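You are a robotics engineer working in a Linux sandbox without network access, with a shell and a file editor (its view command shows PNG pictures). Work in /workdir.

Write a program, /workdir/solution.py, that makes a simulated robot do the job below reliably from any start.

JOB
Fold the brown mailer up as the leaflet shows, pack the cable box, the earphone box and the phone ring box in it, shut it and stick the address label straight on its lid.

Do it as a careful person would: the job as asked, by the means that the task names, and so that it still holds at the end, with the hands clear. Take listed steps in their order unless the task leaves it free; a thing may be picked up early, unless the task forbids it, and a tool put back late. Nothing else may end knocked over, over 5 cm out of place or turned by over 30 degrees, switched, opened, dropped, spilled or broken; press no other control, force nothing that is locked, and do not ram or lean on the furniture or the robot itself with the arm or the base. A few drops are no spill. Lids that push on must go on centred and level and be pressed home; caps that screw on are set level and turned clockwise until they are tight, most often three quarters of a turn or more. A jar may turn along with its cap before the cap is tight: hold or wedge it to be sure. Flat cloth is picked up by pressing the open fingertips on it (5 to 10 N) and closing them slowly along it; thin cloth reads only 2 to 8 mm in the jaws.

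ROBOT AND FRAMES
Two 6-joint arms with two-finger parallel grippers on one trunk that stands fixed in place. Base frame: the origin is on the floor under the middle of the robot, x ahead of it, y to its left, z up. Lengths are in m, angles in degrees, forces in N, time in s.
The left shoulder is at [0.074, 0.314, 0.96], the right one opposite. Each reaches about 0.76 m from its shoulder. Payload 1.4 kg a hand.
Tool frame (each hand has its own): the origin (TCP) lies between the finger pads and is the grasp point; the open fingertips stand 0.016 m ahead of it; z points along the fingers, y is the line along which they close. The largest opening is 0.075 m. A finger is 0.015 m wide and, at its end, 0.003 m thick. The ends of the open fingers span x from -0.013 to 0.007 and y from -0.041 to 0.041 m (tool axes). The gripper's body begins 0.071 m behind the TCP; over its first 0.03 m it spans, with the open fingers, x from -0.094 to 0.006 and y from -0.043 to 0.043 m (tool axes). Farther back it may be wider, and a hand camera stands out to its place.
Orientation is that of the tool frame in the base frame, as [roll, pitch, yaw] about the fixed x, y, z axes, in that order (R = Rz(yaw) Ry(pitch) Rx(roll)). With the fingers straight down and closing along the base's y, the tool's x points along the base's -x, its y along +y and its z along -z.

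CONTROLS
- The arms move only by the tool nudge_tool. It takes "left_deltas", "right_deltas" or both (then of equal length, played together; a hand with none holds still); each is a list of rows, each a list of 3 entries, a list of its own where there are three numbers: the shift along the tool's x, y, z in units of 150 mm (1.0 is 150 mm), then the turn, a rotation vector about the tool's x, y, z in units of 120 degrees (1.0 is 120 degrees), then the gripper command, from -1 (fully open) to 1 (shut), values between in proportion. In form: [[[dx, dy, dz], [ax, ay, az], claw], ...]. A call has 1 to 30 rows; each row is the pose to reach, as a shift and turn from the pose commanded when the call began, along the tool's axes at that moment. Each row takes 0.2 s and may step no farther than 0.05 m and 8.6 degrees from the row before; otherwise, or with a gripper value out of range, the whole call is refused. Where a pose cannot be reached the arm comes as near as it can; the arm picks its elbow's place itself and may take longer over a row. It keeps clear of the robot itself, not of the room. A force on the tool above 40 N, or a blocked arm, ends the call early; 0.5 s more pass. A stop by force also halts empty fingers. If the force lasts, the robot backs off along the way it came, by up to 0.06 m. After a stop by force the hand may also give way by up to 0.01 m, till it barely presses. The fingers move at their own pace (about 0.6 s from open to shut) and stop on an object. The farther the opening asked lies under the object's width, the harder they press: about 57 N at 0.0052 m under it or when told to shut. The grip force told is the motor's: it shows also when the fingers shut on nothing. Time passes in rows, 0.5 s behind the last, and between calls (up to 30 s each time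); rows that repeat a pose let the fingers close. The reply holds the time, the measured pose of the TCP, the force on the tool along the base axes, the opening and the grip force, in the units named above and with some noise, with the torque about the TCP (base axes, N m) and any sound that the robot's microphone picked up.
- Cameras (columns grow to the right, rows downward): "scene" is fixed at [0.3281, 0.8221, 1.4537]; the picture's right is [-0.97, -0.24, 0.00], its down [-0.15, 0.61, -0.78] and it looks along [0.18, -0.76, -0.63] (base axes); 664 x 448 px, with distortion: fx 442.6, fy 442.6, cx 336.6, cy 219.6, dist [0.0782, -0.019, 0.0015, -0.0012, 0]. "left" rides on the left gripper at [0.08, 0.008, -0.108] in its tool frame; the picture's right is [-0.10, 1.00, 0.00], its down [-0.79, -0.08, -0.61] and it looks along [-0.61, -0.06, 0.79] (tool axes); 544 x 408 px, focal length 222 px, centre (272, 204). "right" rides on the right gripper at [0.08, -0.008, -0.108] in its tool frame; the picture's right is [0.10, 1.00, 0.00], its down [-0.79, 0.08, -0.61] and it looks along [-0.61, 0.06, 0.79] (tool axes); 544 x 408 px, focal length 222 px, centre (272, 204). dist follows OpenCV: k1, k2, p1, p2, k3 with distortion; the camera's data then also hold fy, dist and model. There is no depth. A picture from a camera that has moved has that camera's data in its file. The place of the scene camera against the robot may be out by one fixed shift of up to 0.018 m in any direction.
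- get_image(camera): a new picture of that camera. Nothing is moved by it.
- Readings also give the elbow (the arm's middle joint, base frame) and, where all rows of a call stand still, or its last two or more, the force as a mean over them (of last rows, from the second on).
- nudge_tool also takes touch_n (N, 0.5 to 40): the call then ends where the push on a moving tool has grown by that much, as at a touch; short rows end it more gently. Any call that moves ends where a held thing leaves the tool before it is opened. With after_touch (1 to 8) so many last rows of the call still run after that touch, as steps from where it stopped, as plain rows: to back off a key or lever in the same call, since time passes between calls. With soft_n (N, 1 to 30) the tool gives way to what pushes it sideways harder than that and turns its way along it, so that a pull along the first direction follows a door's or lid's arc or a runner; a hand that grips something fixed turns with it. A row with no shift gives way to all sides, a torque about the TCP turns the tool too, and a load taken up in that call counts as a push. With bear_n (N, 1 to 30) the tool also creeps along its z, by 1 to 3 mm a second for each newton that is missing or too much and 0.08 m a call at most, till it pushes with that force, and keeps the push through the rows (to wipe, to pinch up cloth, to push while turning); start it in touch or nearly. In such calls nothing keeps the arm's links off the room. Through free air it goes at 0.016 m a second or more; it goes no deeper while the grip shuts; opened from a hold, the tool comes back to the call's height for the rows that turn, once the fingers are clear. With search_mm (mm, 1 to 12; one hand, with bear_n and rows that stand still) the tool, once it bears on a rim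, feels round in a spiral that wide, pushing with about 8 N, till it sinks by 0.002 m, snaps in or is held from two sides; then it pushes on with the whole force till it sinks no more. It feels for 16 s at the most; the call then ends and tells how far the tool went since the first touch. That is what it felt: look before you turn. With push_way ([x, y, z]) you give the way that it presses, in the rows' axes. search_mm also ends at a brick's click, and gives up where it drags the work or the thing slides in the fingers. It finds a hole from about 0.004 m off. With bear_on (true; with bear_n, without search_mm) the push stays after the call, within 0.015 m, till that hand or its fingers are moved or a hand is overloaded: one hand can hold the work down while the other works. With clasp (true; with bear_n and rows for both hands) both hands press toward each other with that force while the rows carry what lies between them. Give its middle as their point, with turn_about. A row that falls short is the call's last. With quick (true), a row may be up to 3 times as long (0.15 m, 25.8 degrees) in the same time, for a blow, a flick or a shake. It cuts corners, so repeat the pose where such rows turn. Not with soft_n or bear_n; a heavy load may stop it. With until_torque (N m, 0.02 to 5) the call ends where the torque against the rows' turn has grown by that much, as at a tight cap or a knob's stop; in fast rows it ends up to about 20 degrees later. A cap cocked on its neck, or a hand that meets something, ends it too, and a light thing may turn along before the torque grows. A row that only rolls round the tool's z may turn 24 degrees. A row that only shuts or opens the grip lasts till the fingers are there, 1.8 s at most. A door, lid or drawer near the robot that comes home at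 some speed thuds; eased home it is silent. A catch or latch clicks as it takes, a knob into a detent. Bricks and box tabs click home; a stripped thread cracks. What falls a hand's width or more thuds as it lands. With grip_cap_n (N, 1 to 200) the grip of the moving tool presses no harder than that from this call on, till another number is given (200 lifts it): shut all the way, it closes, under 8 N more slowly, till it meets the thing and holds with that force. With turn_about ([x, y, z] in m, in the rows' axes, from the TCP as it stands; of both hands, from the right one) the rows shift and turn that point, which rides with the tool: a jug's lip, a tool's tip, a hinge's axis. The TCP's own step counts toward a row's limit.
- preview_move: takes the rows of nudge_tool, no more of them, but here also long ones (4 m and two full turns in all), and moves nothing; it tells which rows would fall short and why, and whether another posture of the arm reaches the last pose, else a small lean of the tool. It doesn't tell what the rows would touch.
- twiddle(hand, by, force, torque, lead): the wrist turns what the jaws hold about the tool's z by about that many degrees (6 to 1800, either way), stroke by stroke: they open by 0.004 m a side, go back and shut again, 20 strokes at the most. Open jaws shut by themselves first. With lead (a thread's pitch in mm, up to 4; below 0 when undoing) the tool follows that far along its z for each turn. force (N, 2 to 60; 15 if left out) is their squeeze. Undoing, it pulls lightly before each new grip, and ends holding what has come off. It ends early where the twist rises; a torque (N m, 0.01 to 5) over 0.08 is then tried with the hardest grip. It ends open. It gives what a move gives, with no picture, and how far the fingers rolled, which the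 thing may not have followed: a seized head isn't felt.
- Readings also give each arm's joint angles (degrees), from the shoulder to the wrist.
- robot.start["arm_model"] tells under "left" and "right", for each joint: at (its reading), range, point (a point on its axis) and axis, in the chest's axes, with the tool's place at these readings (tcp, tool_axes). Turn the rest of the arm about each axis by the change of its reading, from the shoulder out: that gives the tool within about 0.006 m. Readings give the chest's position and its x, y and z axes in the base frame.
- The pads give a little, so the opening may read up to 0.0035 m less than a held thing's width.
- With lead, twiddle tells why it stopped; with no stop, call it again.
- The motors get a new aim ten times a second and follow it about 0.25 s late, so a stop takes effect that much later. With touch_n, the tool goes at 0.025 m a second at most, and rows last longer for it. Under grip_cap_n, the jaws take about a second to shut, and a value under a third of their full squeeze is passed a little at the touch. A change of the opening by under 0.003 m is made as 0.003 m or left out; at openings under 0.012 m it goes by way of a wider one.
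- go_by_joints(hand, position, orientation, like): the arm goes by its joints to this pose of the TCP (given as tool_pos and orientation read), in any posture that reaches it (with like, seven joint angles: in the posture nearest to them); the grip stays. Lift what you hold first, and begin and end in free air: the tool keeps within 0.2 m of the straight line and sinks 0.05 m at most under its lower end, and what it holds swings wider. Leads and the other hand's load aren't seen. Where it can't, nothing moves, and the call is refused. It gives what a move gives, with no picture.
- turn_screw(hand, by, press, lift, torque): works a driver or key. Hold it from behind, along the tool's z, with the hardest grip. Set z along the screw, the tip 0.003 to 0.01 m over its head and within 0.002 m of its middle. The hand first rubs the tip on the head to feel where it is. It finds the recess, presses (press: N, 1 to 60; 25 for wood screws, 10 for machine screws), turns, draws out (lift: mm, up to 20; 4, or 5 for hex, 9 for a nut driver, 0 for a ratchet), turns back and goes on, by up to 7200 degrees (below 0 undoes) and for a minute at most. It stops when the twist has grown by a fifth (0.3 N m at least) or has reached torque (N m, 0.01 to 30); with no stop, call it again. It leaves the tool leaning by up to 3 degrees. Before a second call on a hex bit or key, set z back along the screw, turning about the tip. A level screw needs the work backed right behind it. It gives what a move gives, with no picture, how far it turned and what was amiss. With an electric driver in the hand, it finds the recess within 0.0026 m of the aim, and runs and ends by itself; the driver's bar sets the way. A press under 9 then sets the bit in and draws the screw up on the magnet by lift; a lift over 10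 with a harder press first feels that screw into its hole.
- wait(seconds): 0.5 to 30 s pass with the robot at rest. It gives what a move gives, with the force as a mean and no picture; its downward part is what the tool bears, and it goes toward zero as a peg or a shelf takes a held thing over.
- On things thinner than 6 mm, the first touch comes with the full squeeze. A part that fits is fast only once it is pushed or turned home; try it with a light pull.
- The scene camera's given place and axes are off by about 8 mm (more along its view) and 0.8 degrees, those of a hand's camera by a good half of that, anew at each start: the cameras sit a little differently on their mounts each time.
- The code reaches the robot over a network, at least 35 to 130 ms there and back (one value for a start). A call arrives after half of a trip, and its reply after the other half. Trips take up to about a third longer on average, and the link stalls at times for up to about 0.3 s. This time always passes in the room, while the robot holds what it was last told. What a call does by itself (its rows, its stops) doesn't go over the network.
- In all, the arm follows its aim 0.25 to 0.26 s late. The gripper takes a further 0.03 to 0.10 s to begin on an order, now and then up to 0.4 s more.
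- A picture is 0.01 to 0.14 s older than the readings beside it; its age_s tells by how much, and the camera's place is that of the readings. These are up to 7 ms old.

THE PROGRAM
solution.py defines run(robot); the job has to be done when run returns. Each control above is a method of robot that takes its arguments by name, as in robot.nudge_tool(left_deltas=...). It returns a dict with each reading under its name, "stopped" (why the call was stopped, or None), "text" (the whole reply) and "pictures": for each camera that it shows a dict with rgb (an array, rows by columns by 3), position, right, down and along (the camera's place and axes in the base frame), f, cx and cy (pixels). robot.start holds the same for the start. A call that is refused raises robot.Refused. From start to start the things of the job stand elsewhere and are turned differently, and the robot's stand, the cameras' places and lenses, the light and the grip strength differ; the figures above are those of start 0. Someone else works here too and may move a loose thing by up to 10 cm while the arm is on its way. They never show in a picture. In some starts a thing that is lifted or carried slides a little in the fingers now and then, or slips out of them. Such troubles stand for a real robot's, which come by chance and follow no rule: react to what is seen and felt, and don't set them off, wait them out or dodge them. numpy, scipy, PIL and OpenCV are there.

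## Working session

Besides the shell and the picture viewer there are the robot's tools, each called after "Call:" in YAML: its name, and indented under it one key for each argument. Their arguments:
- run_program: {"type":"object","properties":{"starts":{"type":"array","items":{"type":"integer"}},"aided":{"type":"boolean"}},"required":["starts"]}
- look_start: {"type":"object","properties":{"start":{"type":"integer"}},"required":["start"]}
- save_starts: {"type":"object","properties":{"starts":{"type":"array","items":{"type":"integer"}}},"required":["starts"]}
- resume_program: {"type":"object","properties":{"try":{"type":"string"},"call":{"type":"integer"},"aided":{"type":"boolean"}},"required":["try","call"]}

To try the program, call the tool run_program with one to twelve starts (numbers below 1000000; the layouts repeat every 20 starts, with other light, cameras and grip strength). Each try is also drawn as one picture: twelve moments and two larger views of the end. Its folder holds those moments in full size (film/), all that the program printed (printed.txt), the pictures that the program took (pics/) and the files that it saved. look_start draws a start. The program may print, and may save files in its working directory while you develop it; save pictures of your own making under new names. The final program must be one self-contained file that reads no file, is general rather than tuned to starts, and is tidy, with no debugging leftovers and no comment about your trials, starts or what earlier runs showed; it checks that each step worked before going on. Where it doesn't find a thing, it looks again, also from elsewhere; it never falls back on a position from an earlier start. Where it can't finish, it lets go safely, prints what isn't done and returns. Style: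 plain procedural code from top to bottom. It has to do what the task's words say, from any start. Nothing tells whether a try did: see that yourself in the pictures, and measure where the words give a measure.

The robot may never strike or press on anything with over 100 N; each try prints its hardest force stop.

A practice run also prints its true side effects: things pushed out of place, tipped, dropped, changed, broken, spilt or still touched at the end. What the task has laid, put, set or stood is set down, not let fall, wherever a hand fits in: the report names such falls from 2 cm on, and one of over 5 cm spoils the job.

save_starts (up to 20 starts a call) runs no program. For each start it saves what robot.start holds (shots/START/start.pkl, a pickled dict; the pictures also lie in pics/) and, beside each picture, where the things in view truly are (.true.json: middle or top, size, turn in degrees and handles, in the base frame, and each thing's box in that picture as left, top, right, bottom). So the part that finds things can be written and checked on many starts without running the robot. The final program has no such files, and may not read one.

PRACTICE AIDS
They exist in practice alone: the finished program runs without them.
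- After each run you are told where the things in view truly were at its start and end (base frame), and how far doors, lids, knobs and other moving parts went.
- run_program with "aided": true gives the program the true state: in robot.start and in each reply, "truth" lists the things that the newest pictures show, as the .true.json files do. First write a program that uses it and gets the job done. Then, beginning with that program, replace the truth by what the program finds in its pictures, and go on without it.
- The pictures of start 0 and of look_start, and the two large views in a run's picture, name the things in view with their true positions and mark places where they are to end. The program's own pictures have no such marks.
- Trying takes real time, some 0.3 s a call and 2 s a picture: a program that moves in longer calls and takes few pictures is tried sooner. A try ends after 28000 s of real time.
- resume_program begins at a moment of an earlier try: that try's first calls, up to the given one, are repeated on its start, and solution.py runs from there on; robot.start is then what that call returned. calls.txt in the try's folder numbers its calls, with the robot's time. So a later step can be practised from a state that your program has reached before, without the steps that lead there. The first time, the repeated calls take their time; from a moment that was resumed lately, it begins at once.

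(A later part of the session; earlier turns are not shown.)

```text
truly, parts that move: brown mailer right front ear turns from 90 (shut) to 0 (open) degrees: -0 at the start, -1.4 to 172 on the way, 89.5 at the end; brown mailer front wall turns from 90 (shut) to 0 (open) degrees: 0 at the start, 0 to 97.1 on the way, 89.3 at the end; brown mailer right outer wall turns from 90 (shut) to 0 (open) degrees: -0 at the start, -0 to 90.7 on the way, 89.5 at the end; brown mailer left front ear turns from 90 (shut) to 0 (open) degrees: -0 at the start, -0 to 172 on the way, 89.4 at the end; brown mailer right wall top turns from 90 (shut) to 0 (open) degrees: -0 at the start, -0 to 98.4 on the way, 91.4 at the end; brown mailer right inner wall turns from 90 (shut) to 0 (open) degrees: -0 at the start, -0 to 110.2 on the way, 87.9 at the end; brown mailer left inner wall turns from 90 (shut) to 0 (open) degrees: -0 at the start, -0 to 100.3 on the way, 88.6 at the end; brown mailer left wall top turns from 90 (shut) to 0 (open) degrees: -0 at the start, -0.2 to 91.2 on the way, 90.7 at the end
The mailer is folded, packed, shut and labelled.

start 407: the program ran to its end; ended at 860 s after 978 calls; force stops 0; side effects: none; picture: runs/113_start407/film.png
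truly, at the start (base frame, m): brown mailer middle [0.306, 0.012, 0.751], turned -93.0 degrees; cable box middle [0.474, 0.304, 0.762], turned -140.0 degrees; brown mailer inside top [0.31, 0.011, 0.753], turned -93.0 degrees; earphone box middle [0.428, 0.366, 0.762], turned -148.0 degrees; phone ring box middle [0.381, 0.428, 0.762], turned -137.0 degrees; address label middle [0.411, -0.315, 0.825], turned -90.0 degrees; picking tray middle [0.428, 0.366, 0.757], turned -143.0 degrees; brown mailer front wall middle [0.226, 0.015, 0.751], turned to 0.0 degrees (shut 90.0, open 0.0); brown mailer right front ear middle [0.223, -0.092, 0.751], turned to -0.0 degrees (shut 90.0, open 0.0); brown mailer right outer wall middle [0.301, -0.106, 0.751], turned to -0.0 degrees (shut 90.0, open 0.0); brown mailer left inner wall middle [0.314, 0.193, 0.751], turned to -0.0 degrees (shut 90.0, open 0.0); brown mailer right wall top middle [0.3, -0.138, 0.751], turned to -0.0 degrees (shut 90.0, open 0.0); brown mailer back wall middle [0.387, 0.008, 0.751], turned to -0.0 degrees (shut 90.0, open 0.0); brown mailer right back ear middle [0.381, -0.099, 0.751], turned to 0.0 degrees (shut 90.0, open 0.0); brown mailer right inner wall middle [0.298, -0.17, 0.751], turned to -0.0 degrees (shut 90.0, open 0.0); brown mailer left front ear middle [0.232, 0.122, 0.751], turned to -0.0 degrees (shut 90.0, open 0.0)
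truly, at the end (base frame, m): address label middle [0.389, 0.045, 0.809], turned -99.0 degrees; label feeder middle [0.455, -0.315, 0.787], turned -90.0 degrees; brown mailer left wall top middle [0.401, 0.144, 0.81], turned to 87.2 degrees (shut 90.0, open 0.0); picking tray middle [0.43, 0.368, 0.757], turned -142.0 degrees; brown mailer left outer wall middle [0.402, 0.147, 0.781], turned to 89.5 degrees (shut 90.0, open 0.0); brown mailer left inner wall middle [0.401, 0.14, 0.782], turned to 92.1 degrees (shut 90.0, open 0.0); brown mailer left lid wing middle [0.401, 0.131, 0.787], turned to 103.3 degrees (shut 90.0, open 0.0); brown mailer front wall middle [0.339, 0.066, 0.78], turned to 89.3 degrees (shut 90.0, open 0.0); brown mailer lid middle [0.391, 0.059, 0.807], turned to 91.5 degrees (shut 90.0, open 0.0); left drawer of the table middle [0.398, 0.31, 0.655], slid to 0.0 (shut 0.0, open 0.31); brown mailer right wall top middle [0.38, -0.025, 0.81], turned to 86.0 degrees (shut 90.0, open 0.0); brown mailer right outer wall middle [0.38, -0.028, 0.781], turned to 89.5 degrees (shut 90.0, open 0.0); brown mailer back wall middle [0.441, 0.053, 0.781], turned to 91.2 degrees (shut 90.0, open 0.0); brown mailer right inner wall middle [0.381, -0.021, 0.782], turned to 93.3 degrees (shut 90.0, open 0.0)
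truly, parts that move: brown mailer front wall turns from 90 (shut) to 0 (open) degrees: 0 at the start, 0 to 97.4 on the way, 89.3 at the end; brown mailer right front ear turns from 90 (shut) to 0 (open) degrees: -0 at the start, -1.4 to 172 on the way, 89.5 at the end; brown mailer right outer wall turns from 90 (shut) to 0 (open) degrees: -0 at the start, -0 to 90.8 on the way, 89.5 at the end; brown mailer left inner wall turns from 90 (shut) to 0 (open) degrees: -0 at the start, -0 to 107.2 on the way, 92.1 at the end; brown mailer right wall top turns from 90 (shut) to 0 (open) degrees: -0 at the start, -0 to 98.8 on the way, 86 at the end; brown mailer back wall turns from 90 (shut) to 0 (open) degrees: -0 at the start, -0 to 162.1 on the way, 91.2 at the end; brown mailer right back ear turns from 90 (shut) to 0 (open) degrees: 0 at the start, -77.3 to 172 on the way, 89.5 at the end; brown mailer right inner wall turns from 90 (shut) to 0 (open) degrees: -0 at the start, -0 to 111.2 on the way, 93.3 at the end
The mailer is folded, packed, shut and labelled.

start 409: the program ran to its end; ended at 592 s after 657 calls; force stops 0; side effects: none; picture: runs/113_start409/film.png
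truly, at the start (base frame, m): brown mailer middle [0.324, -0.079, 0.751], turned -93.0 degrees; cable box middle [0.395, 0.192, 0.762], turned -175.0 degrees; brown mailer inside top [0.328, -0.079, 0.753], turned -93.0 degrees; earphone box middle [0.392, 0.27, 0.762], turned 177.0 degrees; phone ring box middle [0.39, 0.348, 0.762], turned -172.0 degrees; address label middle [0.411, -0.415, 0.825], turned -90.0 degrees; brown mailer right outer wall middle [0.317, -0.196, 0.751], turned to -0.0 degrees (shut 90.0, open 0.0); picking tray middle [0.392, 0.27, 0.757], turned -178.0 degrees; brown mailer right front ear middle [0.239, -0.182, 0.751], turned to -0.0 degrees (shut 90.0, open 0.0); brown mailer front wall middle [0.244, -0.074, 0.751], turned to 0.0 degrees (shut 90.0, open 0.0); brown mailer left inner wall middle [0.334, 0.102, 0.751], turned to -0.0 degrees (shut 90.0, open 0.0); brown mailer right wall top middle [0.315, -0.229, 0.751], turned to -0.0 degrees (shut 90.0, open 0.0); brown mailer right back ear middle [0.397, -0.191, 0.751], turned to 0.0 degrees (shut 90.0, open 0.0); brown mailer back wall middle [0.404, -0.084, 0.751], turned to -0.0 degrees (shut 90.0, open 0.0); brown mailer left wall top middle [0.332, 0.071, 0.751], turned to -0.0 degrees (shut 90.0, open 0.0); brown mailer right inner wall middle [0.313, -0.26, 0.751], turned to -0.0 degrees (shut 90.0, open 0.0)
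truly, at the end (base frame, m): brown mailer middle [0.407, -0.069, 0.751], turned -99.0 degrees; cable box middle [0.411, 0.186, 0.762], turned -180.0 degrees; brown mailer inside top [0.411, -0.07, 0.753], turned -99.0 degrees; earphone box middle [0.435, 0.229, 0.762], turned -180.0 degrees; phone ring box middle [0.391, 0.349, 0.762], turned -172.0 degrees; address label middle [0.411, -0.415, 0.825], turned -90.0 degrees; brown mailer right lid wing middle [0.443, -0.174, 0.86], turned to -1.3 degrees (shut 90.0, open 0.0); picking tray middle [0.393, 0.271, 0.757], turned -178.0 degrees; brown mailer right wall top middle [0.394, -0.153, 0.809], turned to 94.0 degrees (shut 90.0, open 0.0); label feeder middle [0.455, -0.415, 0.787], turned -90.0 degrees; brown mailer right outer wall middle [0.393, -0.157, 0.781], turned to 89.5 degrees (shut 90.0, open 0.0); brown mailer right inner wall middle [0.394, -0.15, 0.781], turned to 85.3 degrees (shut 90.0, open 0.0); brown mailer tuck flap middle [0.457, -0.077, 0.935], turned to 0.9 degrees (shut 90.0, open 0.0); brown mailer lid middle [0.457, -0.077, 0.859], turned to -0.9 degrees (shut 90.0, open 0.0); brown mailer front wall middle [0.356, -0.062, 0.78], turned to 90.5 degrees (shut 90.0, open 0.0); right drawer of the table middle [0.398, -0.39, 0.655], slid to 0.0 (shut 0.0, open 0.31)
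truly, parts that move: brown mailer right outer wall turns from 90 (shut) to 0 (open) degrees: -0 at the start, -0 to 90.8 on the way, 89.5 at the end; brown mailer right front ear turns from 90 (shut) to 0 (open) degrees: -0 at the start, -1.4 to 172 on the way, 89.5 at the end; brown mailer front wall turns from 90 (shut) to 0 (open) degrees: 0 at the start, 0 to 97.4 on the way, 90.5 at the end; brown mailer left inner wall turns from 90 (shut) to 0 (open) degrees: -0 at the start, -0.1 to 108.6 on the way, 94.3 at the end; brown mailer right wall top turns from 90 (shut) to 0 (open) degrees: -0 at the start, -0 to 98.7 on the way, 94 at the end; brown mailer right back ear turns from 90 (shut) to 0 (open) degrees: 0 at the start, -76.3 to 172 on the way, 89.5 at the end; brown mailer back wall turns from 90 (shut) to 0 (open) degrees: -0 at the start, -0 to 161.8 on the way, 90.5 at the end; brown mailer left wall top turns from 90 (shut) to 0 (open) degrees: -0 at the start, -0.1 to 87.5 on the way, 85 at the end
pack, try 1: the cable box is not between the fingers.
pack, try 2: the cable box is not between the fingers.
pack, try 3: the cable box is not between the fingers.
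Not done: pack cable box, pack earphone box, pack phone ring box, ready lid, fold flap, fold wing right, fold wing left, shut lid, stick label

start 411: the program ran to its end; ended at 908 s after 1070 calls; force stops 1, the hardest at 40 N; side effects: none; picture: runs/113_start411/film.png
truly, at the start (base frame, m): brown mailer middle [0.341, 0.075, 0.751], turned -102.0 degrees; cable box middle [0.5, 0.383, 0.762], turned -115.0 degrees; brown mailer inside top [0.345, 0.075, 0.753], turned -102.0 degrees; earphone box middle [0.431, 0.42, 0.762], turned -123.0 degrees; phone ring box middle [0.362, 0.457, 0.762], turned -112.0 degrees; address label middle [0.461, -0.265, 0.825], turned -90.0 degrees; brown mailer right front ear middle [0.241, -0.013, 0.751], turned to -0.0 degrees (shut 90.0, open 0.0); brown mailer front wall middle [0.263, 0.092, 0.751], turned to -0.0 degrees (shut 90.0, open 0.0); brown mailer right outer wall middle [0.316, -0.039, 0.751], turned to -0.0 degrees (shut 90.0, open 0.0); brown mailer left inner wall middle [0.379, 0.253, 0.751], turned to -0.0 degrees (shut 90.0, open 0.0); brown mailer right wall top middle [0.31, -0.071, 0.751], turned to -0.0 degrees (shut 90.0, open 0.0); brown mailer left front ear middle [0.286, 0.197, 0.751], turned to -0.0 degrees (shut 90.0, open 0.0); brown mailer left wall top middle [0.372, 0.222, 0.751], turned to -0.0 degrees (shut 90.0, open 0.0); brown mailer right inner wall middle [0.303, -0.102, 0.751], turned to -0.0 degrees (shut 90.0, open 0.0); brown mailer left outer wall middle [0.366, 0.19, 0.751], turned to -0.0 degrees (shut 90.0, open 0.0); brown mailer right back ear middle [0.396, -0.046, 0.751], turned to 0.0 degrees (shut 90.0, open 0.0)
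truly, at the end (base frame, m): address label middle [0.41, 0.045, 0.809], turned -98.0 degrees; brown mailer left wall top middle [0.419, 0.143, 0.81], turned to 89.2 degrees (shut 90.0, open 0.0); picking tray middle [0.431, 0.42, 0.757], turned -118.0 degrees; brown mailer left outer wall middle [0.42, 0.146, 0.781], turned to 89.5 degrees (shut 90.0, open 0.0); brown mailer left inner wall middle [0.419, 0.139, 0.781], turned to 90.1 degrees (shut 90.0, open 0.0); brown mailer left lid wing middle [0.419, 0.129, 0.787], turned to 103.3 degrees (shut 90.0, open 0.0); label feeder middle [0.505, -0.265, 0.787], turned -90.0 degrees; brown mailer front wall middle [0.358, 0.064, 0.78], turned to 89.3 degrees (shut 90.0, open 0.0); brown mailer lid middle [0.41, 0.058, 0.807], turned to 91.5 degrees (shut 90.0, open 0.0); left drawer of the table middle [0.448, 0.36, 0.655], slid to 0.0 (shut 0.0, open 0.31); brown mailer right wall top middle [0.4, -0.027, 0.81], turned to 84.9 degrees (shut 90.0, open 0.0); brown mailer back wall middle [0.46, 0.052, 0.781], turned to 91.2 degrees (shut 90.0, open 0.0); brown mailer right outer wall middle [0.4, -0.03, 0.781], turned to 89.5 degrees (shut 90.0, open 0.0); brown mailer right inner wall middle [0.401, -0.023, 0.782], turned to 94.4 degrees (shut 90.0, open 0.0)
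truly, parts that move: brown mailer right front ear turns from 90 (shut) to 0 (open) degrees: -0 at the start, -1.4 to 172 on the way, 89.5 at the end; brown mailer front wall turns from 90 (shut) to 0 (open) degrees: -0 at the start, -0.2 to 98 on the way, 89.3 at the end; brown mailer right outer wall turns from 90 (shut) to 0 (open) degrees: -0 at the start, -0 to 90.5 on the way, 89.5 at the end; brown mailer left inner wall turns from 90 (shut) to 0 (open) degrees: -0 at the start, -0 to 109.3 on the way, 90.1 at the end; brown mailer right wall top turns from 90 (shut) to 0 (open) degrees: -0 at the start, -0.1 to 98.4 on the way, 84.9 at the end; brown mailer left front ear turns from 90 (shut) to 0 (open) degrees: -0 at the start, -1.3 to 172 on the way, 89.4 at the end; brown mailer left wall top turns from 90 (shut) to 0 (open) degrees: -0 at the start, -0.1 to 96.2 on the way, 89.2 at the end; brown mailer right inner wall turns from 90 (shut) to 0 (open) degrees: -0 at the start, -0.1 to 108.9 on the way, 94.4 at the end
push_flap, try 1: a move was stopped: stopped in row 3 (left hand): the force on the tool passed its limit at 40 N (the readings are from after the stop); the commanded pose is now the measured one.
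The mailer is folded, packed, shut and labelled.

start 412: the program ran to its end; ended at 1073 s after 1188 calls; force stops 1, the hardest at 40 N; side effects: none; picture: runs/113_start412/film.png
truly, at the start (base frame, m): brown mailer middle [0.382, -0.059, 0.751], turned -68.0 degrees; cable box middle [0.459, 0.383, 0.762], turned -29.0 degrees; brown mailer inside top [0.386, -0.058, 0.753], turned -68.0 degrees; earphone box middle [0.417, 0.317, 0.762], turned -37.0 degrees; phone ring box middle [0.375, 0.251, 0.762], turned -26.0 degrees; address label middle [0.411, -0.415, 0.825], turned -90.0 degrees; brown mailer front wall middle [0.308, -0.089, 0.751], turned to 0.0 degrees (shut 90.0, open 0.0); brown mailer left front ear middle [0.268, 0.01, 0.751], turned to -0.0 degrees (shut 90.0, open 0.0); picking tray middle [0.417, 0.317, 0.757], turned -32.0 degrees; brown mailer left outer wall middle [0.337, 0.05, 0.751], turned to -0.0 degrees (shut 90.0, open 0.0); brown mailer left inner wall middle [0.313, 0.109, 0.751], turned to -0.0 degrees (shut 90.0, open 0.0); brown mailer left wall top middle [0.325, 0.08, 0.751], turned to -0.0 degrees (shut 90.0, open 0.0); brown mailer right front ear middle [0.349, -0.188, 0.751], turned to -0.0 degrees (shut 90.0, open 0.0); brown mailer left back ear middle [0.414, 0.07, 0.751], turned to 0.0 degrees (shut 90.0, open 0.0); brown mailer back wall middle [0.457, -0.029, 0.751], turned to -0.0 degrees (shut 90.0, open 0.0); brown mailer right outer wall middle [0.426, -0.168, 0.751], turned to -0.0 degrees (shut 90.0, open 0.0)
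truly, at the end (base frame, m): brown mailer middle [0.419, 0.025, 0.751], turned -108.0 degrees; address label middle [0.417, 0.011, 0.809], turned -108.0 degrees; picking tray middle [0.417, 0.317, 0.757], turned -32.0 degrees; label feeder middle [0.455, -0.415, 0.787], turned -90.0 degrees; brown mailer left wall top middle [0.446, 0.106, 0.81], turned to 84.7 degrees (shut 90.0, open 0.0); brown mailer left outer wall middle [0.447, 0.109, 0.781], turned to 89.6 degrees (shut 90.0, open 0.0); brown mailer left inner wall middle [0.445, 0.102, 0.782], turned to 94.6 degrees (shut 90.0, open 0.0); brown mailer left lid wing middle [0.443, 0.093, 0.787], turned to 103.3 degrees (shut 90.0, open 0.0); brown mailer right wall top middle [0.392, -0.056, 0.81], turned to 90.2 degrees (shut 90.0, open 0.0); brown mailer front wall middle [0.37, 0.041, 0.78], turned to 89.3 degrees (shut 90.0, open 0.0); brown mailer tuck flap middle [0.373, 0.04, 0.779], turned to 88.0 degrees (shut 90.0, open 0.0); brown mailer right outer wall middle [0.391, -0.059, 0.781], turned to 89.5 degrees (shut 90.0, open 0.0); brown mailer right inner wall middle [0.393, -0.052, 0.781], turned to 89.1 degrees (shut 90.0, open 0.0); brown mailer lid middle [0.419, 0.025, 0.807], turned to 91.5 degrees (shut 90.0, open 0.0); brown mailer back wall middle [0.467, 0.009, 0.781], turned to 91.2 degrees (shut 90.0, open 0.0)
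truly, parts that move: brown mailer front wall turns from 90 (shut) to 0 (open) degrees: 0 at the start, -0.3 to 99.4 on the way, 89.3 at the end; brown mailer left front ear turns from 90 (shut) to 0 (open) degrees: -0 at the start, -1.3 to 172 on the way, 89.4 at the end; brown mailer left outer wall turns from 90 (shut) to 0 (open) degrees: -0 at the start, -1 to 90.8 on the way, 89.6 at the end; brown mailer left inner wall turns from 90 (shut) to 0 (open) degrees: -0 at the start, -0 to 109.9 on the way, 94.6 at the end; brown mailer left wall top turns from 90 (shut) to 0 (open) degrees: -0 at the start, -0.2 to 93.7 on the way, 84.7 at the end; brown mailer right front ear turns from 90 (shut) to 0 (open) degrees: -0 at the start, -1.4 to 172 on the way, 89.5 at the end; brown mailer left back ear turns from 90 (shut) to 0 (open) degrees: 0 at the start, -44.9 to 172 on the way, 89.5 at the end; brown mailer back wall turns from 90 (shut) to 0 (open) degrees: -0 at the start, -0 to 162.4 on the way, 91.2 at the end
push_flap, try 1: a move was stopped: stopped in row 2 (left hand): the force on the tool passed its limit at 40 N (the readings are from after the stop); the commanded pose is now the measured one.
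The mailer is folded, packed, shut and labelled.

start 413: the program ran to its end; ended at 856 s after 986 calls; force stops 0; side effects: none; picture: runs/113_start413/film.png
truly, at the start (base frame, m): brown mailer middle [0.286, -0.081, 0.751], turned -104.0 degrees; cable box middle [0.338, 0.367, 0.762], turned 55.0 degrees; brown mailer inside top [0.29, -0.082, 0.753], turned -104.0 degrees; earphone box middle [0.4, 0.32, 0.762], turned 47.0 degrees; phone ring box middle [0.462, 0.272, 0.762], turned 58.0 degrees; address label middle [0.361, -0.415, 0.825], turned -90.0 degrees; brown mailer back wall middle [0.364, -0.1, 0.751], turned to -0.0 degrees (shut 90.0, open 0.0); brown mailer right back ear middle [0.336, -0.204, 0.751], turned to 0.0 degrees (shut 90.0, open 0.0); brown mailer right outer wall middle [0.257, -0.195, 0.751], turned to -0.0 degrees (shut 90.0, open 0.0); brown mailer front wall middle [0.208, -0.062, 0.751], turned to 0.0 degrees (shut 90.0, open 0.0); brown mailer lid middle [0.44, -0.12, 0.751], turned to -0.0 degrees (shut 90.0, open 0.0); brown mailer right wall top middle [0.249, -0.226, 0.751], turned to -0.0 degrees (shut 90.0, open 0.0); brown mailer left back ear middle [0.388, 0.004, 0.751], turned to 0.0 degrees (shut 90.0, open 0.0); brown mailer right front ear middle [0.183, -0.166, 0.751], turned to -0.0 degrees (shut 90.0, open 0.0); brown mailer left outer wall middle [0.314, 0.033, 0.751], turned to -0.0 degrees (shut 90.0, open 0.0); brown mailer right lid wing middle [0.417, -0.215, 0.751], turned to 0.0 degrees (shut 90.0, open 0.0)
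truly, at the end (base frame, m): address label middle [0.394, 0.038, 0.809], turned -95.0 degrees; label feeder middle [0.405, -0.415, 0.787], turned -90.0 degrees; picking tray middle [0.401, 0.321, 0.757], turned 53.0 degrees; brown mailer left wall top middle [0.402, 0.138, 0.81], turned to 87.8 degrees (shut 90.0, open 0.0); brown mailer left outer wall middle [0.403, 0.141, 0.781], turned to 89.5 degrees (shut 90.0, open 0.0); brown mailer left inner wall middle [0.402, 0.134, 0.782], turned to 91.4 degrees (shut 90.0, open 0.0); brown mailer left lid wing middle [0.402, 0.125, 0.787], turned to 103.3 degrees (shut 90.0, open 0.0); brown mailer front wall middle [0.34, 0.06, 0.78], turned to 89.3 degrees (shut 90.0, open 0.0); brown mailer lid middle [0.392, 0.054, 0.807], turned to 91.5 degrees (shut 90.0, open 0.0); brown mailer right wall top middle [0.382, -0.031, 0.809], turned to 91.6 degrees (shut 90.0, open 0.0); brown mailer right outer wall middle [0.381, -0.034, 0.781], turned to 89.5 degrees (shut 90.0, open 0.0); brown mailer right inner wall middle [0.382, -0.027, 0.781], turned to 87.6 degrees (shut 90.0, open 0.0); brown mailer back wall middle [0.442, 0.047, 0.781], turned to 91.2 degrees (shut 90.0, open 0.0)
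truly, parts that move: brown mailer back wall turns from 90 (shut) to 0 (open) degrees: -0 at the start, -0 to 162.2 on the way, 91.2 at the end; brown mailer right back ear turns from 90 (shut) to 0 (open) degrees: 0 at the start, -77.4 to 172 on the way, 89.4 at the end; brown mailer right outer wall turns from 90 (shut) to 0 (open) degrees: -0 at the start, -0 to 90.8 on the way, 89.5 at the end; brown mailer front wall turns from 90 (shut) to 0 (open) degrees: 0 at the start, -0.6 to 98 on the way, 89.3 at the end; brown mailer lid turns from 90 (shut) to 0 (open) degrees: -0 at the start, -1.9 to 91.5 on the way, 91.5 at the end; brown mailer right wall top turns from 90 (shut) to 0 (open) degrees: -0 at the start, -0 to 98.4 on the way, 91.6 at the end; brown mailer left back ear turns from 90 (shut) to 0 (open) degrees: 0 at the start, -44.3 to 172 on the way, 89.5 at the end; brown mailer right front ear turns from 90 (shut) to 0 (open) degrees: -0 at the start, -0.6 to 172 on the way, 89.4 at the end
The mailer is folded, packed, shut and labelled.

start 416: the program ran to its end; ended at 879 s after 974 calls; force stops 0; side effects: none; picture: runs/113_start416/film.png
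truly, at the start (base frame, m): brown mailer middle [0.361, -0.014, 0.751], turned -67.0 degrees; cable box middle [0.418, 0.333, 0.762], turned 79.0 degrees; brown mailer inside top [0.364, -0.013, 0.753], turned -67.0 degrees; earphone box middle [0.494, 0.314, 0.762], turned 71.0 degrees; phone ring box middle [0.57, 0.296, 0.762], turned 82.0 degrees; address label middle [0.454, -0.407, 0.825], turned -103.0 degrees; brown mailer front wall middle [0.287, -0.046, 0.751], turned to 0.0 degrees (shut 90.0, open 0.0); brown mailer left front ear middle [0.246, 0.053, 0.751], turned to -0.0 degrees (shut 90.0, open 0.0); brown mailer right front ear middle [0.331, -0.144, 0.751], turned to -0.0 degrees (shut 90.0, open 0.0); brown mailer left outer wall middle [0.314, 0.094, 0.751], turned to -0.0 degrees (shut 90.0, open 0.0); brown mailer right outer wall middle [0.407, -0.122, 0.751], turned to -0.0 degrees (shut 90.0, open 0.0); brown mailer left wall top middle [0.301, 0.123, 0.751], turned to -0.0 degrees (shut 90.0, open 0.0); brown mailer back wall middle [0.435, 0.018, 0.751], turned to -0.0 degrees (shut 90.0, open 0.0); brown mailer right wall top middle [0.42, -0.152, 0.751], turned to -0.0 degrees (shut 90.0, open 0.0); brown mailer left inner wall middle [0.289, 0.152, 0.751], turned to -0.0 degrees (shut 90.0, open 0.0); brown mailer left back ear middle [0.391, 0.116, 0.751], turned to 0.0 degrees (shut 90.0, open 0.0)
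truly, at the end (base frame, m): address label middle [0.408, 0.011, 0.809], turned -101.0 degrees; brown mailer left wall top middle [0.423, 0.11, 0.81], turned to 82.5 degrees (shut 90.0, open 0.0); picking tray middle [0.494, 0.314, 0.757], turned 76.0 degrees; label feeder middle [0.497, -0.417, 0.787], turned -103.0 degrees; brown mailer left outer wall middle [0.424, 0.114, 0.781], turned to 89.6 degrees (shut 90.0, open 0.0); brown mailer left inner wall middle [0.422, 0.107, 0.782], turned to 96.7 degrees (shut 90.0, open 0.0); brown mailer left lid wing middle [0.422, 0.097, 0.787], turned to 103.3 degrees (shut 90.0, open 0.0); brown mailer right wall top middle [0.392, -0.057, 0.809], turned to 92.1 degrees (shut 90.0, open 0.0); brown mailer front wall middle [0.357, 0.036, 0.78], turned to 89.3 degrees (shut 90.0, open 0.0); brown mailer lid middle [0.408, 0.026, 0.807], turned to 91.5 degrees (shut 90.0, open 0.0); brown mailer right outer wall middle [0.392, -0.061, 0.781], turned to 89.5 degrees (shut 90.0, open 0.0); brown mailer right inner wall middle [0.393, -0.054, 0.781], turned to 87.2 degrees (shut 90.0, open 0.0); brown mailer back wall middle [0.458, 0.017, 0.781], turned to 91.2 degrees (shut 90.0, open 0.0)
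truly, parts that move: brown mailer front wall turns from 90 (shut) to 0 (open) degrees: 0 at the start, -0.2 to 96.5 on the way, 89.3 at the end; brown mailer left front ear turns from 90 (shut) to 0 (open) degrees: -0 at the start, -0 to 172 on the way, 89.4 at the end; brown mailer right front ear turns from 90 (shut) to 0 (open) degrees: -0 at the start, -1.4 to 171.7 on the way, 89.5 at the end; brown mailer left outer wall turns from 90 (shut) to 0 (open) degrees: -0 at the start, -1.6 to 90.7 on the way, 89.6 at the end; brown mailer right outer wall turns from 90 (shut) to 0 (open) degrees: -0 at the start, -0 to 90.8 on the way, 89.5 at the end; brown mailer left wall top turns from 90 (shut) to 0 (open) degrees: -0 at the start, -0.2 to 89.9 on the way, 82.5 at the end; brown mailer back wall turns from 90 (shut) to 0 (open) degrees: -0 at the start, -0 to 162.3 on the way, 91.2 at the end; brown mailer right wall top turns from 90 (shut) to 0 (open) degrees: -0 at the start, -0 to 98.2 on the way, 92.1 at the end
The mailer is folded, packed, shut and labelled.

start 417: the program ran to its end; ended at 1018 s after 1109 calls; force stops 0; side effects: none; picture: runs/113_start417/film.png
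truly, at the start (base frame, m): brown mailer middle [0.415, 0.028, 0.751], turned -111.0 degrees; cable box middle [0.388, 0.335, 0.762], turned 126.0 degrees; brown mailer inside top [0.419, 0.027, 0.753], turned -111.0 degrees; earphone box middle [0.453, 0.378, 0.762], turned 118.0 degrees; phone ring box middle [0.518, 0.421, 0.762], turned 129.0 degrees; address label middle [0.461, -0.365, 0.825], turned -90.0 degrees; label feeder middle [0.505, -0.365, 0.787], turned -90.0 degrees; brown mailer right inner wall middle [0.35, -0.141, 0.751], turned to -0.0 degrees (shut 90.0, open 0.0); brown mailer right wall top middle [0.361, -0.112, 0.751], turned to -0.0 degrees (shut 90.0, open 0.0); picking tray middle [0.453, 0.378, 0.757], turned 123.0 degrees; brown mailer right outer wall middle [0.373, -0.081, 0.751], turned to -0.0 degrees (shut 90.0, open 0.0); brown mailer right back ear middle [0.45, -0.1, 0.751], turned to 0.0 degrees (shut 90.0, open 0.0); brown mailer right front ear middle [0.303, -0.044, 0.751], turned to -0.0 degrees (shut 90.0, open 0.0); brown mailer right lid wing middle [0.529, -0.121, 0.751], turned to 0.0 degrees (shut 90.0, open 0.0)
truly, at the end (base frame, m): address label middle [0.409, 0.016, 0.81], turned -98.0 degrees; picking tray middle [0.455, 0.39, 0.757], turned 121.0 degrees; brown mailer left wall top middle [0.417, 0.117, 0.81], turned to 83.6 degrees (shut 90.0, open 0.0); label feeder middle [0.505, -0.365, 0.787], turned -90.0 degrees; brown mailer left outer wall middle [0.418, 0.12, 0.781], turned to 89.6 degrees (shut 90.0, open 0.0); brown mailer left inner wall middle [0.417, 0.113, 0.782], turned to 95.6 degrees (shut 90.0, open 0.0); brown mailer left lid wing middle [0.417, 0.103, 0.787], turned to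 103.3 degrees (shut 90.0, open 0.0); brown mailer right wall top middle [0.394, -0.052, 0.81], turned to 85.3 degrees (shut 90.0, open 0.0); brown mailer front wall middle [0.355, 0.039, 0.78], turned to 89.3 degrees (shut 90.0, open 0.0); brown mailer right outer wall middle [0.394, -0.056, 0.781], turned to 89.5 degrees (shut 90.0, open 0.0); brown mailer tuck flap middle [0.358, 0.039, 0.779], turned to 88.0 degrees (shut 90.0, open 0.0); brown mailer right inner wall middle [0.395, -0.049, 0.782], turned to 94.0 degrees (shut 90.0, open 0.0); brown mailer lid middle [0.406, 0.032, 0.807], turned to 91.5 degrees (shut 90.0, open 0.0); left drawer of the table middle [0.448, 0.26, 0.655], slid to 0.0 (shut 0.0, open 0.31); brown mailer back wall middle [0.456, 0.025, 0.781], turned to 91.2 degrees (shut 90.0, open 0.0)
truly, parts that move: brown mailer right inner wall turns from 90 (shut) to 0 (open) degrees: -0 at the start, -0 to 108.2 on the way, 94 at the end; brown mailer right wall top turns from 90 (shut) to 0 (open) degrees: -0 at the start, -0 to 98.7 on the way, 85.3 at the end; brown mailer right outer wall turns from 90 (shut) to 0 (open) degrees: -0 at the start, -0 to 90.8 on the way, 89.5 at the end; brown mailer right back ear turns from 90 (shut) to 0 (open) degrees: 0 at the start, -77.4 to 172 on the way, 90 at the end; brown mailer right front ear turns from 90 (shut) to 0 (open) degrees: -0 at the start, -1.4 to 172 on the way, 89.5 at the end; brown mailer right lid wing turns from 90 (shut) to 0 (open) degrees: 0 at the start, -6.5 to 172 on the way, 103.2 at the end; brown mailer left front ear turns from 90 (shut) to 0 (open) degrees: -0 at the start, -0 to 172 on the way, 89.4 at the end; brown mailer left inner wall turns from 90 (shut)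 to 0 (open) degrees: -0 at the start, -0 to 110.9 on the way, 95.6 at the end
The mailer is folded, packed, shut and labelled.

start 418: the program ran to its end; ended at 864 s after 1002 calls; force stops 0; side effects: none; picture: runs/113_start418/film.png
truly, at the start (base frame, m): brown mailer middle [0.229, -0.068, 0.751], turned -92.0 degrees; cable box middle [0.383, 0.416, 0.762], turned 9.0 degrees; brown mailer inside top [0.233, -0.068, 0.753], turned -92.0 degrees; earphone box middle [0.391, 0.338, 0.762], turned 1.0 degrees; phone ring box middle [0.399, 0.26, 0.762], turned 12.0 degrees; address label middle [0.361, -0.365, 0.825], turned -90.0 degrees; brown mailer left inner wall middle [0.233, 0.114, 0.751], turned to -0.0 degrees (shut 90.0, open 0.0); brown mailer back wall middle [0.309, -0.07, 0.751], turned to -0.0 degrees (shut 90.0, open 0.0); brown mailer left wall top middle [0.233, 0.082, 0.751], turned to -0.0 degrees (shut 90.0, open 0.0); brown mailer left back ear middle [0.31, 0.038, 0.751], turned to 0.0 degrees (shut 90.0, open 0.0); picking tray middle [0.391, 0.338, 0.757], turned 6.0 degrees; brown mailer left lid wing middle [0.391, 0.026, 0.751], turned to 0.0 degrees (shut 90.0, open 0.0); brown mailer left outer wall middle [0.232, 0.05, 0.751], turned to -0.0 degrees (shut 90.0, open 0.0); brown mailer right back ear middle [0.305, -0.177, 0.751], turned to 0.0 degrees (shut 90.0, open 0.0); brown mailer lid middle [0.388, -0.072, 0.751], turned to -0.0 degrees (shut 90.0, open 0.0); brown mailer front wall middle [0.148, -0.065, 0.751], turned to -0.0 degrees (shut 90.0, open 0.0)
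truly, at the end (base frame, m): brown mailer middle [0.393, 0.055, 0.751], turned -94.0 degrees; address label middle [0.393, 0.041, 0.809], turned -93.0 degrees; label feeder middle [0.405, -0.365, 0.787], turned -90.0 degrees; picking tray middle [0.391, 0.338, 0.757], turned 6.0 degrees; brown mailer left wall top middle [0.399, 0.14, 0.81], turned to 83.0 degrees (shut 90.0, open 0.0); brown mailer left outer wall middle [0.399, 0.143, 0.781], turned to 89.6 degrees (shut 90.0, open 0.0); brown mailer left inner wall middle [0.399, 0.136, 0.782], turned to 96.3 degrees (shut 90.0, open 0.0); brown mailer left lid wing middle [0.399, 0.127, 0.787], turned to 103.3 degrees (shut 90.0, open 0.0); brown mailer right wall top middle [0.388, -0.03, 0.809], turned to 91.0 degrees (shut 90.0, open 0.0); brown mailer front wall middle [0.342, 0.058, 0.78], turned to 89.3 degrees (shut 90.0, open 0.0); brown mailer lid middle [0.394, 0.055, 0.807], turned to 91.5 degrees (shut 90.0, open 0.0); brown mailer right outer wall middle [0.388, -0.034, 0.781], turned to 89.5 degrees (shut 90.0, open 0.0); brown mailer right inner wall middle [0.388, -0.027, 0.781], turned to 88.3 degrees (shut 90.0, open 0.0); brown mailer back wall middle [0.444, 0.051, 0.781], turned to 91.2 degrees (shut 90.0, open 0.0)
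truly, parts that move: brown mailer left inner wall turns from 90 (shut) to 0 (open) degrees: -0 at the start, -0 to 109.1 on the way, 96.3 at the end; brown mailer back wall turns from 90 (shut) to 0 (open) degrees: -0 at the start, -0 to 161.9 on the way, 91.2 at the end; brown mailer left wall top turns from 90 (shut) to 0 (open) degrees: -0 at the start, -0.1 to 90.1 on the way, 83 at the end; brown mailer left back ear turns from 90 (shut) to 0 (open) degrees: 0 at the start, -43.8 to 172 on the way, 89.4 at the end; brown mailer left lid wing turns from 90 (shut) to 0 (open) degrees: 0 at the start, 0 to 172 on the way, 103.3 at the end; brown mailer left outer wall turns from 90 (shut) to 0 (open) degrees: -0 at the start, -2 to 90.4 on the way, 89.6 at the end; brown mailer right back ear turns from 90 (shut) to 0 (open) degrees: 0 at the start, -76.7 to 172 on the way, 89.4 at the end; brown mailer lid turns from 90 (shut) to 0 (open) degrees: -0 at the start, -1.9 to 91.5 on the way, 91.5 at the end
The mailer is folded, packed, shut and labelled.

start 419: the program ran to its end; ended at 972 s after 1084 calls; force stops 1, the hardest at 40 N; side effects: none; picture: runs/113_start419/film.png
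truly, at the start (base frame, m): brown mailer middle [0.311, 0.054, 0.751], turned -80.0 degrees; cable box middle [0.373, 0.35, 0.762], turned 155.0 degrees; brown mailer inside top [0.314, 0.055, 0.753], turned -80.0 degrees; earphone box middle [0.41, 0.419, 0.762], turned 147.0 degrees; phone ring box middle [0.446, 0.488, 0.762], turned 158.0 degrees; address label middle [0.406, -0.354, 0.825], turned -91.0 degrees; brown mailer right front ear middle [0.251, -0.066, 0.751], turned to -0.0 degrees (shut 90.0, open 0.0); brown mailer front wall middle [0.232, 0.04, 0.751], turned to 0.0 degrees (shut 90.0, open 0.0); brown mailer right outer wall middle [0.331, -0.062, 0.751], turned to -0.0 degrees (shut 90.0, open 0.0); brown mailer right wall top middle [0.336, -0.094, 0.751], turned to -0.0 degrees (shut 90.0, open 0.0); brown mailer right inner wall middle [0.342, -0.125, 0.751], turned to -0.0 degrees (shut 90.0, open 0.0); brown mailer right back ear middle [0.407, -0.038, 0.751], turned to 0.0 degrees (shut 90.0, open 0.0); brown mailer back wall middle [0.39, 0.068, 0.751], turned to -0.0 degrees (shut 90.0, open 0.0); brown mailer left front ear middle [0.214, 0.146, 0.751], turned to -0.0 degrees (shut 90.0, open 0.0); brown mailer left outer wall middle [0.29, 0.17, 0.751], turned to -0.0 degrees (shut 90.0, open 0.0); brown mailer left back ear middle [0.37, 0.173, 0.751], turned to 0.0 degrees (shut 90.0, open 0.0)
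truly, at the end (base frame, m): address label middle [0.399, 0.011, 0.809], turned -99.0 degrees; label feeder middle [0.45, -0.355, 0.787], turned -91.0 degrees; picking tray middle [0.41, 0.419, 0.757], turned 152.0 degrees; brown mailer left wall top middle [0.41, 0.11, 0.81], turned to 87.3 degrees (shut 90.0, open 0.0); brown mailer left outer wall middle [0.41, 0.113, 0.781], turned to 89.5 degrees (shut 90.0, open 0.0); brown mailer left inner wall middle [0.409, 0.106, 0.782], turned to 92.0 degrees (shut 90.0, open 0.0); brown mailer left lid wing middle [0.409, 0.097, 0.787], turned to 103.3 degrees (shut 90.0, open 0.0); brown mailer right wall top middle [0.387, -0.059, 0.809], turned to 91.2 degrees (shut 90.0, open 0.0); left drawer of the table middle [0.398, 0.31, 0.655], slid to 0.0 (shut 0.0, open 0.31); brown mailer right outer wall middle [0.387, -0.062, 0.781], turned to 89.5 degrees (shut 90.0, open 0.0); brown mailer front wall middle [0.347, 0.033, 0.78], turned to 89.3 degrees (shut 90.0, open 0.0); brown mailer right inner wall middle [0.388, -0.055, 0.781], turned to 88.1 degrees (shut 90.0, open 0.0); brown mailer lid middle [0.399, 0.026, 0.807], turned to 91.5 degrees (shut 90.0, open 0.0); brown mailer back wall middle [0.449, 0.019, 0.781], turned to 91.2 degrees (shut 90.0, open 0.0)
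truly, parts that move: brown mailer right front ear turns from 90 (shut) to 0 (open) degrees: -0 at the start, -0.7 to 171.3 on the way, 89.5 at the end; brown mailer front wall turns from 90 (shut) to 0 (open) degrees: 0 at the start, 0 to 98.3 on the way, 89.3 at the end; brown mailer right outer wall turns from 90 (shut) to 0 (open) degrees: -0 at the start, -0 to 90.5 on the way, 89.5 at the end; brown mailer right wall top turns from 90 (shut) to 0 (open) degrees: -0 at the start, -0 to 98.7 on the way, 91.2 at the end; brown mailer right inner wall turns from 90 (shut) to 0 (open) degrees: -0 at the start, -0.1 to 108.3 on the way, 88.1 at the end; brown mailer right back ear turns from 90 (shut) to 0 (open) degrees: 0 at the start, -78.8 to 172 on the way, 89.5 at the end; brown mailer back wall turns from 90 (shut) to 0 (open) degrees: -0 at the start, -0 to 162.6 on the way, 91.2 at the end; brown mailer left front ear turns from 90 (shut) to 0 (open) degrees: -0 at the start, -1.4 to 172 on the way, 89.4 at the end
push_flap, try 1: a move was stopped: stopped in row 2 (left hand): the force on the tool passed its limit at 40 N (the readings are from after the stop); the commanded pose is now the measured one.
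The mailer is folded, packed, shut and labelled.
```

```bash
cd /workdir && ls runs/113_start409 runs/113_start409/pics | tail -40 | tr '\n' ' '; echo; cat src/c_move.py
```

```text
623_left.json 623_left.png 624_scene.json 624_scene.png 635_left.json 635_left.png 636_right.json 636_right.png 637_scene.json 637_scene.png 638_left.json 638_left.png 639_scene.json 639_scene.png 642_left.json 642_left.png 643_scene.json 643_scene.png 648_left.json 648_left.png 649_scene.json 649_scene.png 660_left.json 660_left.png 661_right.json 661_right.png 662_scene.json 662_scene.png 663_left.json 663_left.png 664_scene.json 664_scene.png 667_left.json 667_left.png 668_scene.json 668_scene.png 673_left.json 673_left.png 674_scene.json 674_scene.png 
"## Moving"
def call(name,**arguments):
    try: reply=getattr(S.robot,name)(**arguments)
    except S.robot.Refused as error: raise Trouble('%s was refused: %s'%(name,error))
    if 'left_tool_pos' in reply: S.reading=reply
    S.clicked=S.clicked or 'click' in str(reply.get('heard'))
    dbg(note(name,reply))
    return reply
def require(condition,complaint):
    if not condition: raise Trouble(complaint)
def rest(seconds):
    stopped=call('wait',seconds=seconds)['stopped']
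    if stopped:
        for h in HANDS: stand_still(h)
        raise Trouble('a hand gave way: %s'%stopped)
def work_at(x,y,yaw): S.place=np.array([x,y,yaw],float)
def work_frame(): return np.r_[S.place[:2],TABLE_TOP],rot(Z,S.place[2])
def hand(heading=0,pitch=0,lean=0):
    """Orientation of a hand that points down and closes along X, then pitched to point back, leant and turned."""
    return rot(Z,90+heading)@rot(X,lean)@rot(Y,-pitch)@DOWN
def fingertip(side,width): return TIP+side*width/2*Y
def levers(h,p,R,tip):
    """Joint angles at a pose in the work frame, and how the point tip shifts and turns with each joint."""
    origin,frame=work_frame(); point=origin+frame@p; q=joints(h,point-frame@R@tip,frame@R)
    if q is None: raise Trouble('the %s hand cannot reach its place'%h)
    places,axes=arm(h,q)[2:4]
    return q,np.cross(axes,point-places)@frame,axes@frame
def aim(h,p,R,width=None,tip=TIP,force=(0,0,0),moment=(0,0,0)):
    """The command that brings the hand's point tip to p and makes its soft joints push with a force and a moment (N mm)."""
    q,shifts,turns=levers(h,np.array(p,float),R,tip); give=np.degrees((shifts@force+turns@moment)/JOINT_STIFFNESS)
    return SimpleNamespace(command=arm(h,q-S.errors[h]+give)[:2],pose=arm(h,q)[:2],width=width)
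def offset(goal,by):
    """An aim shifted along the base's axes."""
    return SimpleNamespace(command=(goal.command[0]+by,goal.command[1]),pose=(goal.pose[0]+by,goal.pose[1]),width=goal.width)
def compliance(h,p,R,tip):
    shifts=levers(h,p,R,tip)[1]
    return shifts.T/JOINT_STIFFNESS@shifts
def true_pose(h): return arm(h,joints(h,*read_pose(h,S.reading))+S.errors[h])[:2]
def where(h,tip=TIP):
    """Place of a point of the hand, and the hand's orientation, in the work frame."""
    (p,R),(origin,frame)=true_pose(h),work_frame()
    return (p+R@tip-origin)@frame,frame.T@R
def opening(h): return 1000*S.reading[h+'_gripper_width']
def stand_still(h):
    """Take the hand's measured pose as its command, as the robot does after a stop."""
    pose=read_pose(h,S.reading); S.aims[h]=SimpleNamespace(command=pose,pose=pose,width=S.aims[h].width if h in S.aims else opening(h))
def between(a,b,t):
    turn=Rotation.from_matrix(a[1].T@b[1]).as_rotvec()
    return a[0]+t*(b[0]-a[0]),a[1]@Rotation.from_rotvec(t*turn).as_matrix()
def angle_between(A,B): return np.degrees(np.arccos(np.clip((np.trace(A.T@B)-1)/2,-1,1)))
def rows_along(last,aims,step):
    """Aims in steps short enough for one row each."""
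    rows=[]
    for goal in aims:
        (p0,R0),(p1,R1)=last.command,goal.command; n=int(max(np.linalg.norm(p1-p0)/step,angle_between(R0,R1)/7.5))+1
        width=last.width if goal.width is None else goal.width
        rows+=[SimpleNamespace(command=between(last.command,goal.command,k/n),pose=between(last.pose,goal.pose,k/n),width=width) for k in range(1,n+1)]
        last=rows[-1]
    return rows
def room(h,goal,width,others=(),folds=()):
    """Margins (mm) of an aim: to the joint limits, the trunk, the table, the things on it, other blocks and the mailer."""
    margins=[3*min(slack(h,*goal.command),slack(h,*goal.pose))]
    if margins[0]<0: return margins
    commanded,true=arm_blocks(h,*goal.command,width),arm_blocks(h,*goal.pose,width); body=some(true,slice(2,None)); origin,frame=work_frame()
    margins+=[gap(some(commanded,slice(9)),TRUNK)-9,2*gap(body,TABLE),gap(true,joined(*S.obstacles.values()))]
    return margins+[gap(commanded,other) for other in others]+[2*point_gap(sheet(S.fold|fold)@frame.T+origin,body) for fold in folds]
def best(options,margins):
    """The option whose least margin is the largest."""
    def score(option):
        try: found=margins(option)
        except Trouble: return -999
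        return min(found)+.02*np.minimum(found,40).sum()
    return max(options,key=score)
def delta(start,row):
    (p0,R0),(p,R)=start.command,row.command
    return [((p-p0)@R0/150).tolist(),(Rotation.from_matrix(R0.T@R).as_rotvec(degrees=True)/120).tolist(),float(np.clip(1-row.width/37.5,-1,1))]
def checked_deltas(rows,n):
    """The first n rows as the robot takes them; where an arm would touch the trunk, they are edged away from it."""
    for _ in range(4):
        deltas={h+'_deltas':[delta(S.aims[h],row) for row in rows[h][:n]] for h in rows}
        preview=call('preview_move',**deltas)['text']; short=re.search(r'(left|right) hand would fall short: row (\d+)',preview)
        if 'fall short' not in preview: return deltas
        require(short and 'body' in preview,preview); h,first=short[1],int(short[2])-1
        dbg(print('   edged',preview[:110]))
        rows[h][first:]=[SimpleNamespace(command=(row.command[0]+5*X+3*Z,row.command[1]),pose=row.pose,width=row.width) for row in rows[h][first:]]
    raise Trouble(preview)
def move(paths,step=30,**options):
    """Take one or both hands through their aims."""
    rows={h:rows_along(S.aims[h],aims,step) for h,aims in paths.items()}; restarts=0
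    dbg(audit(rows,step))
    while any(rows.values()):
        n=min(30,max(map(len,rows.values())))
        for h in rows:
            rows[h]+=[(rows[h] or[S.aims[h]])[-1]]*(n-len(rows[h]))
            n=next((k for k in range(1,n) if angle_between(S.aims[h].command[1],rows[h][k].command[1])>115),n)
        reply=call('nudge_tool',**checked_deltas(rows,n),**options); stopped=reply['stopped']
        for h in rows: S.aims[h]=rows[h][n-1]
        if stopped or 'out of reach' in reply['text']:
            idle={h:[S.aims[h]] for h in HANDS if h not in rows}
            for h in HANDS: stand_still(h)
            restarts+=1; require('left the tool' in str(stopped) and restarts<6,'a move was stopped: %s'%stopped); move(idle)
            done=re.search(r'row (\d+)',stopped); n=min(n,int(done.group(1))) if done else n
            rows={h:rows_along(S.aims[h],rows[h][n-1:],step+1) for h in rows}
        else: rows={h:rows[h][n:] for h in rows}
def go(h,*aims,**options): move({h:aims},**options)
def settle(h,p,R,width=None,tip=TIP):
    """Bring the hand to a place in spite of its joints' friction; returns what had to be added to the aim."""
    trim=np.zeros(3)
    for last in(False,False,True):
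        go(h,aim(h,p+trim,R,width,tip),step=12); miss=p-where(h,tip)[0]
        if last or np.linalg.norm(miss)<2: return trim
        trim=trim+.8*miss
def in_base(h,p,R,width=None):
    origin,frame=work_frame()
    return aim(h,(p-origin)@frame,frame.T@R,width)
def park(*hands,width=None): move({h:[in_base(h,(270,-330*SIDE[h],984),rot(Z,30*SIDE[h])@DOWN,width)] for h in hands},step=45)
```

View /workdir/runs/113_start409/film.png

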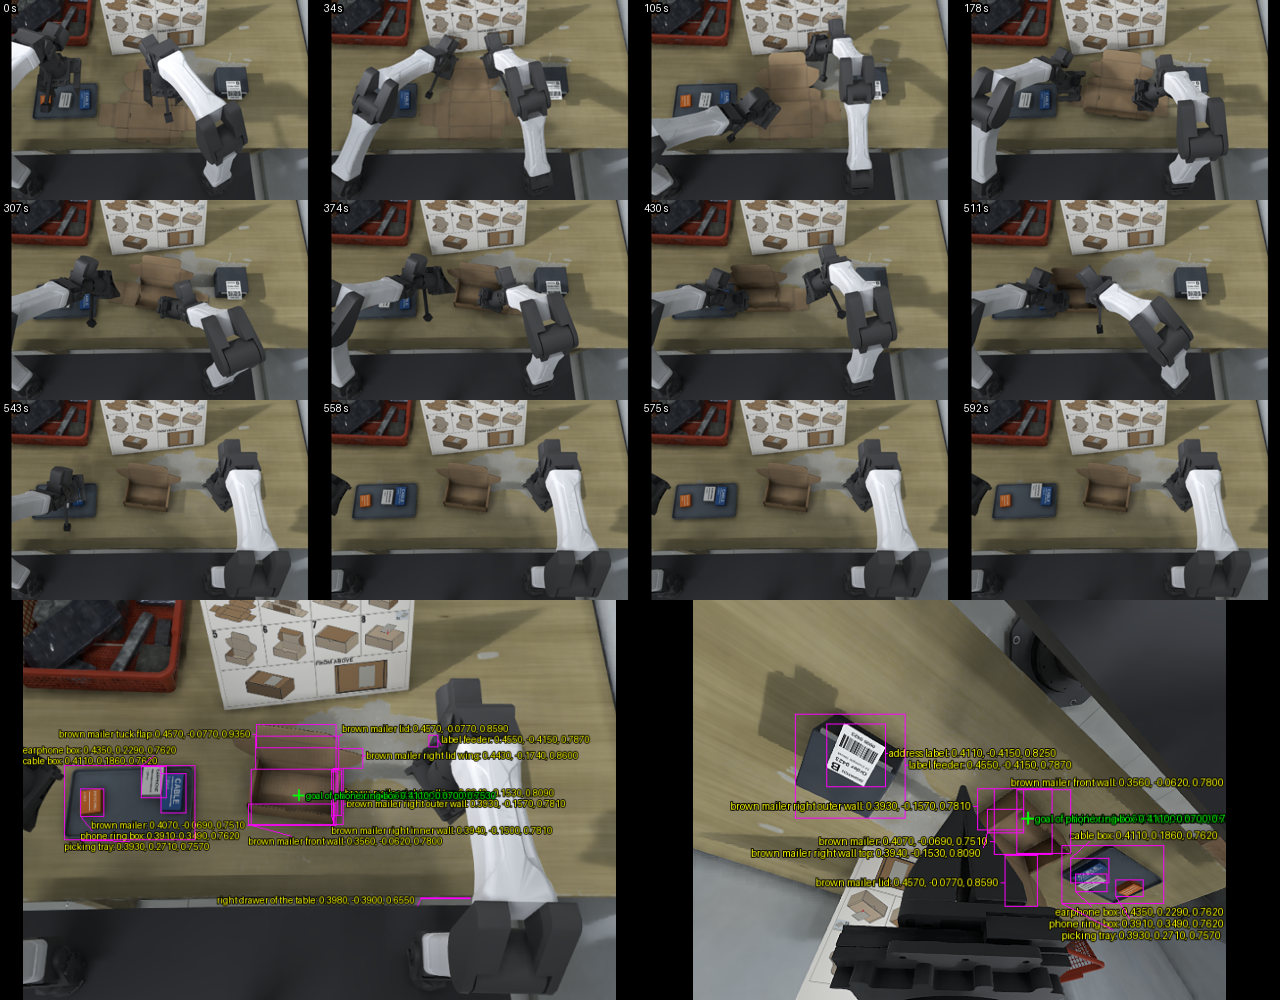

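```bash
cd /workdir && ls runs/113_start409/pics | grep png | tail -34 | tr '\n' ' '; echo; sed -n '590,640p' runs/113_start409/calls.txt | cut -c1-110 | grep -v preview; python3 - <<'EOF'
import cv2,numpy as np,glob
fs=sorted(glob.glob('/workdir/runs/113_start409/pics/*_left.png'),key=lambda f:int(f.split('/')[-1].split('_')[0]))[-12:]
I=[]
for f in fs:
    im=cv2.imread(f); im=(255*(im/255.)**.7).astype(np.uint8); im=cv2.resize(im,(380,285)); cv2.putText(im,f.split('/')[-1],(5,20),0,.6,(0,255,255),2); I.append(im)
cv2.imwrite('/workdir/v/a.png',np.vstack([np.hstack(I[i:i+4]) for i in (0,4,8)]))
EOF
```

```text
577_scene.png 588_left.png 589_right.png 590_scene.png 597_left.png 598_right.png 599_scene.png 604_left.png 605_right.png 606_scene.png 609_left.png 610_scene.png 615_left.png 616_scene.png 623_left.png 624_scene.png 635_left.png 636_right.png 637_scene.png 638_left.png 639_scene.png 642_left.png 643_scene.png 648_left.png 649_scene.png 660_left.png 661_right.png 662_scene.png 663_left.png 664_scene.png 667_left.png 668_scene.png 673_left.png 674_scene.png 
591 541.2 s nudge_tool
593 542.1 s nudge_tool
595 543.4 s nudge_tool
596 543.4 s get_image
597 543.5 s get_image
599 544.5 s nudge_tool
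601 545.8 s nudge_tool
603 550.8 s nudge_tool
605 553.5 s nudge_tool
607 555.5 s nudge_tool
608 555.5 s get_image
609 555.6 s get_image
610 555.7 s get_image
611 557.0 s get_image
612 557.1 s get_image
614 557.9 s nudge_tool
615 558.1 s get_image
616 558.2 s get_image
618 560.3 s nudge_tool
620 561.5 s nudge_tool
621 561.6 s get_image
622 561.6 s get_image
624 562.7 s nudge_tool
626 563.9 s nudge_tool
628 568.7 s nudge_tool
630 571.4 s nudge_tool
632 573.4 s nudge_tool
633 573.5 s get_image
634 573.5 s get_image
635 573.6 s get_image
636 575.0 s get_image
637 575.0 s get_image
639 575.9 s nudge_tool
640 576.0 s get_image
```

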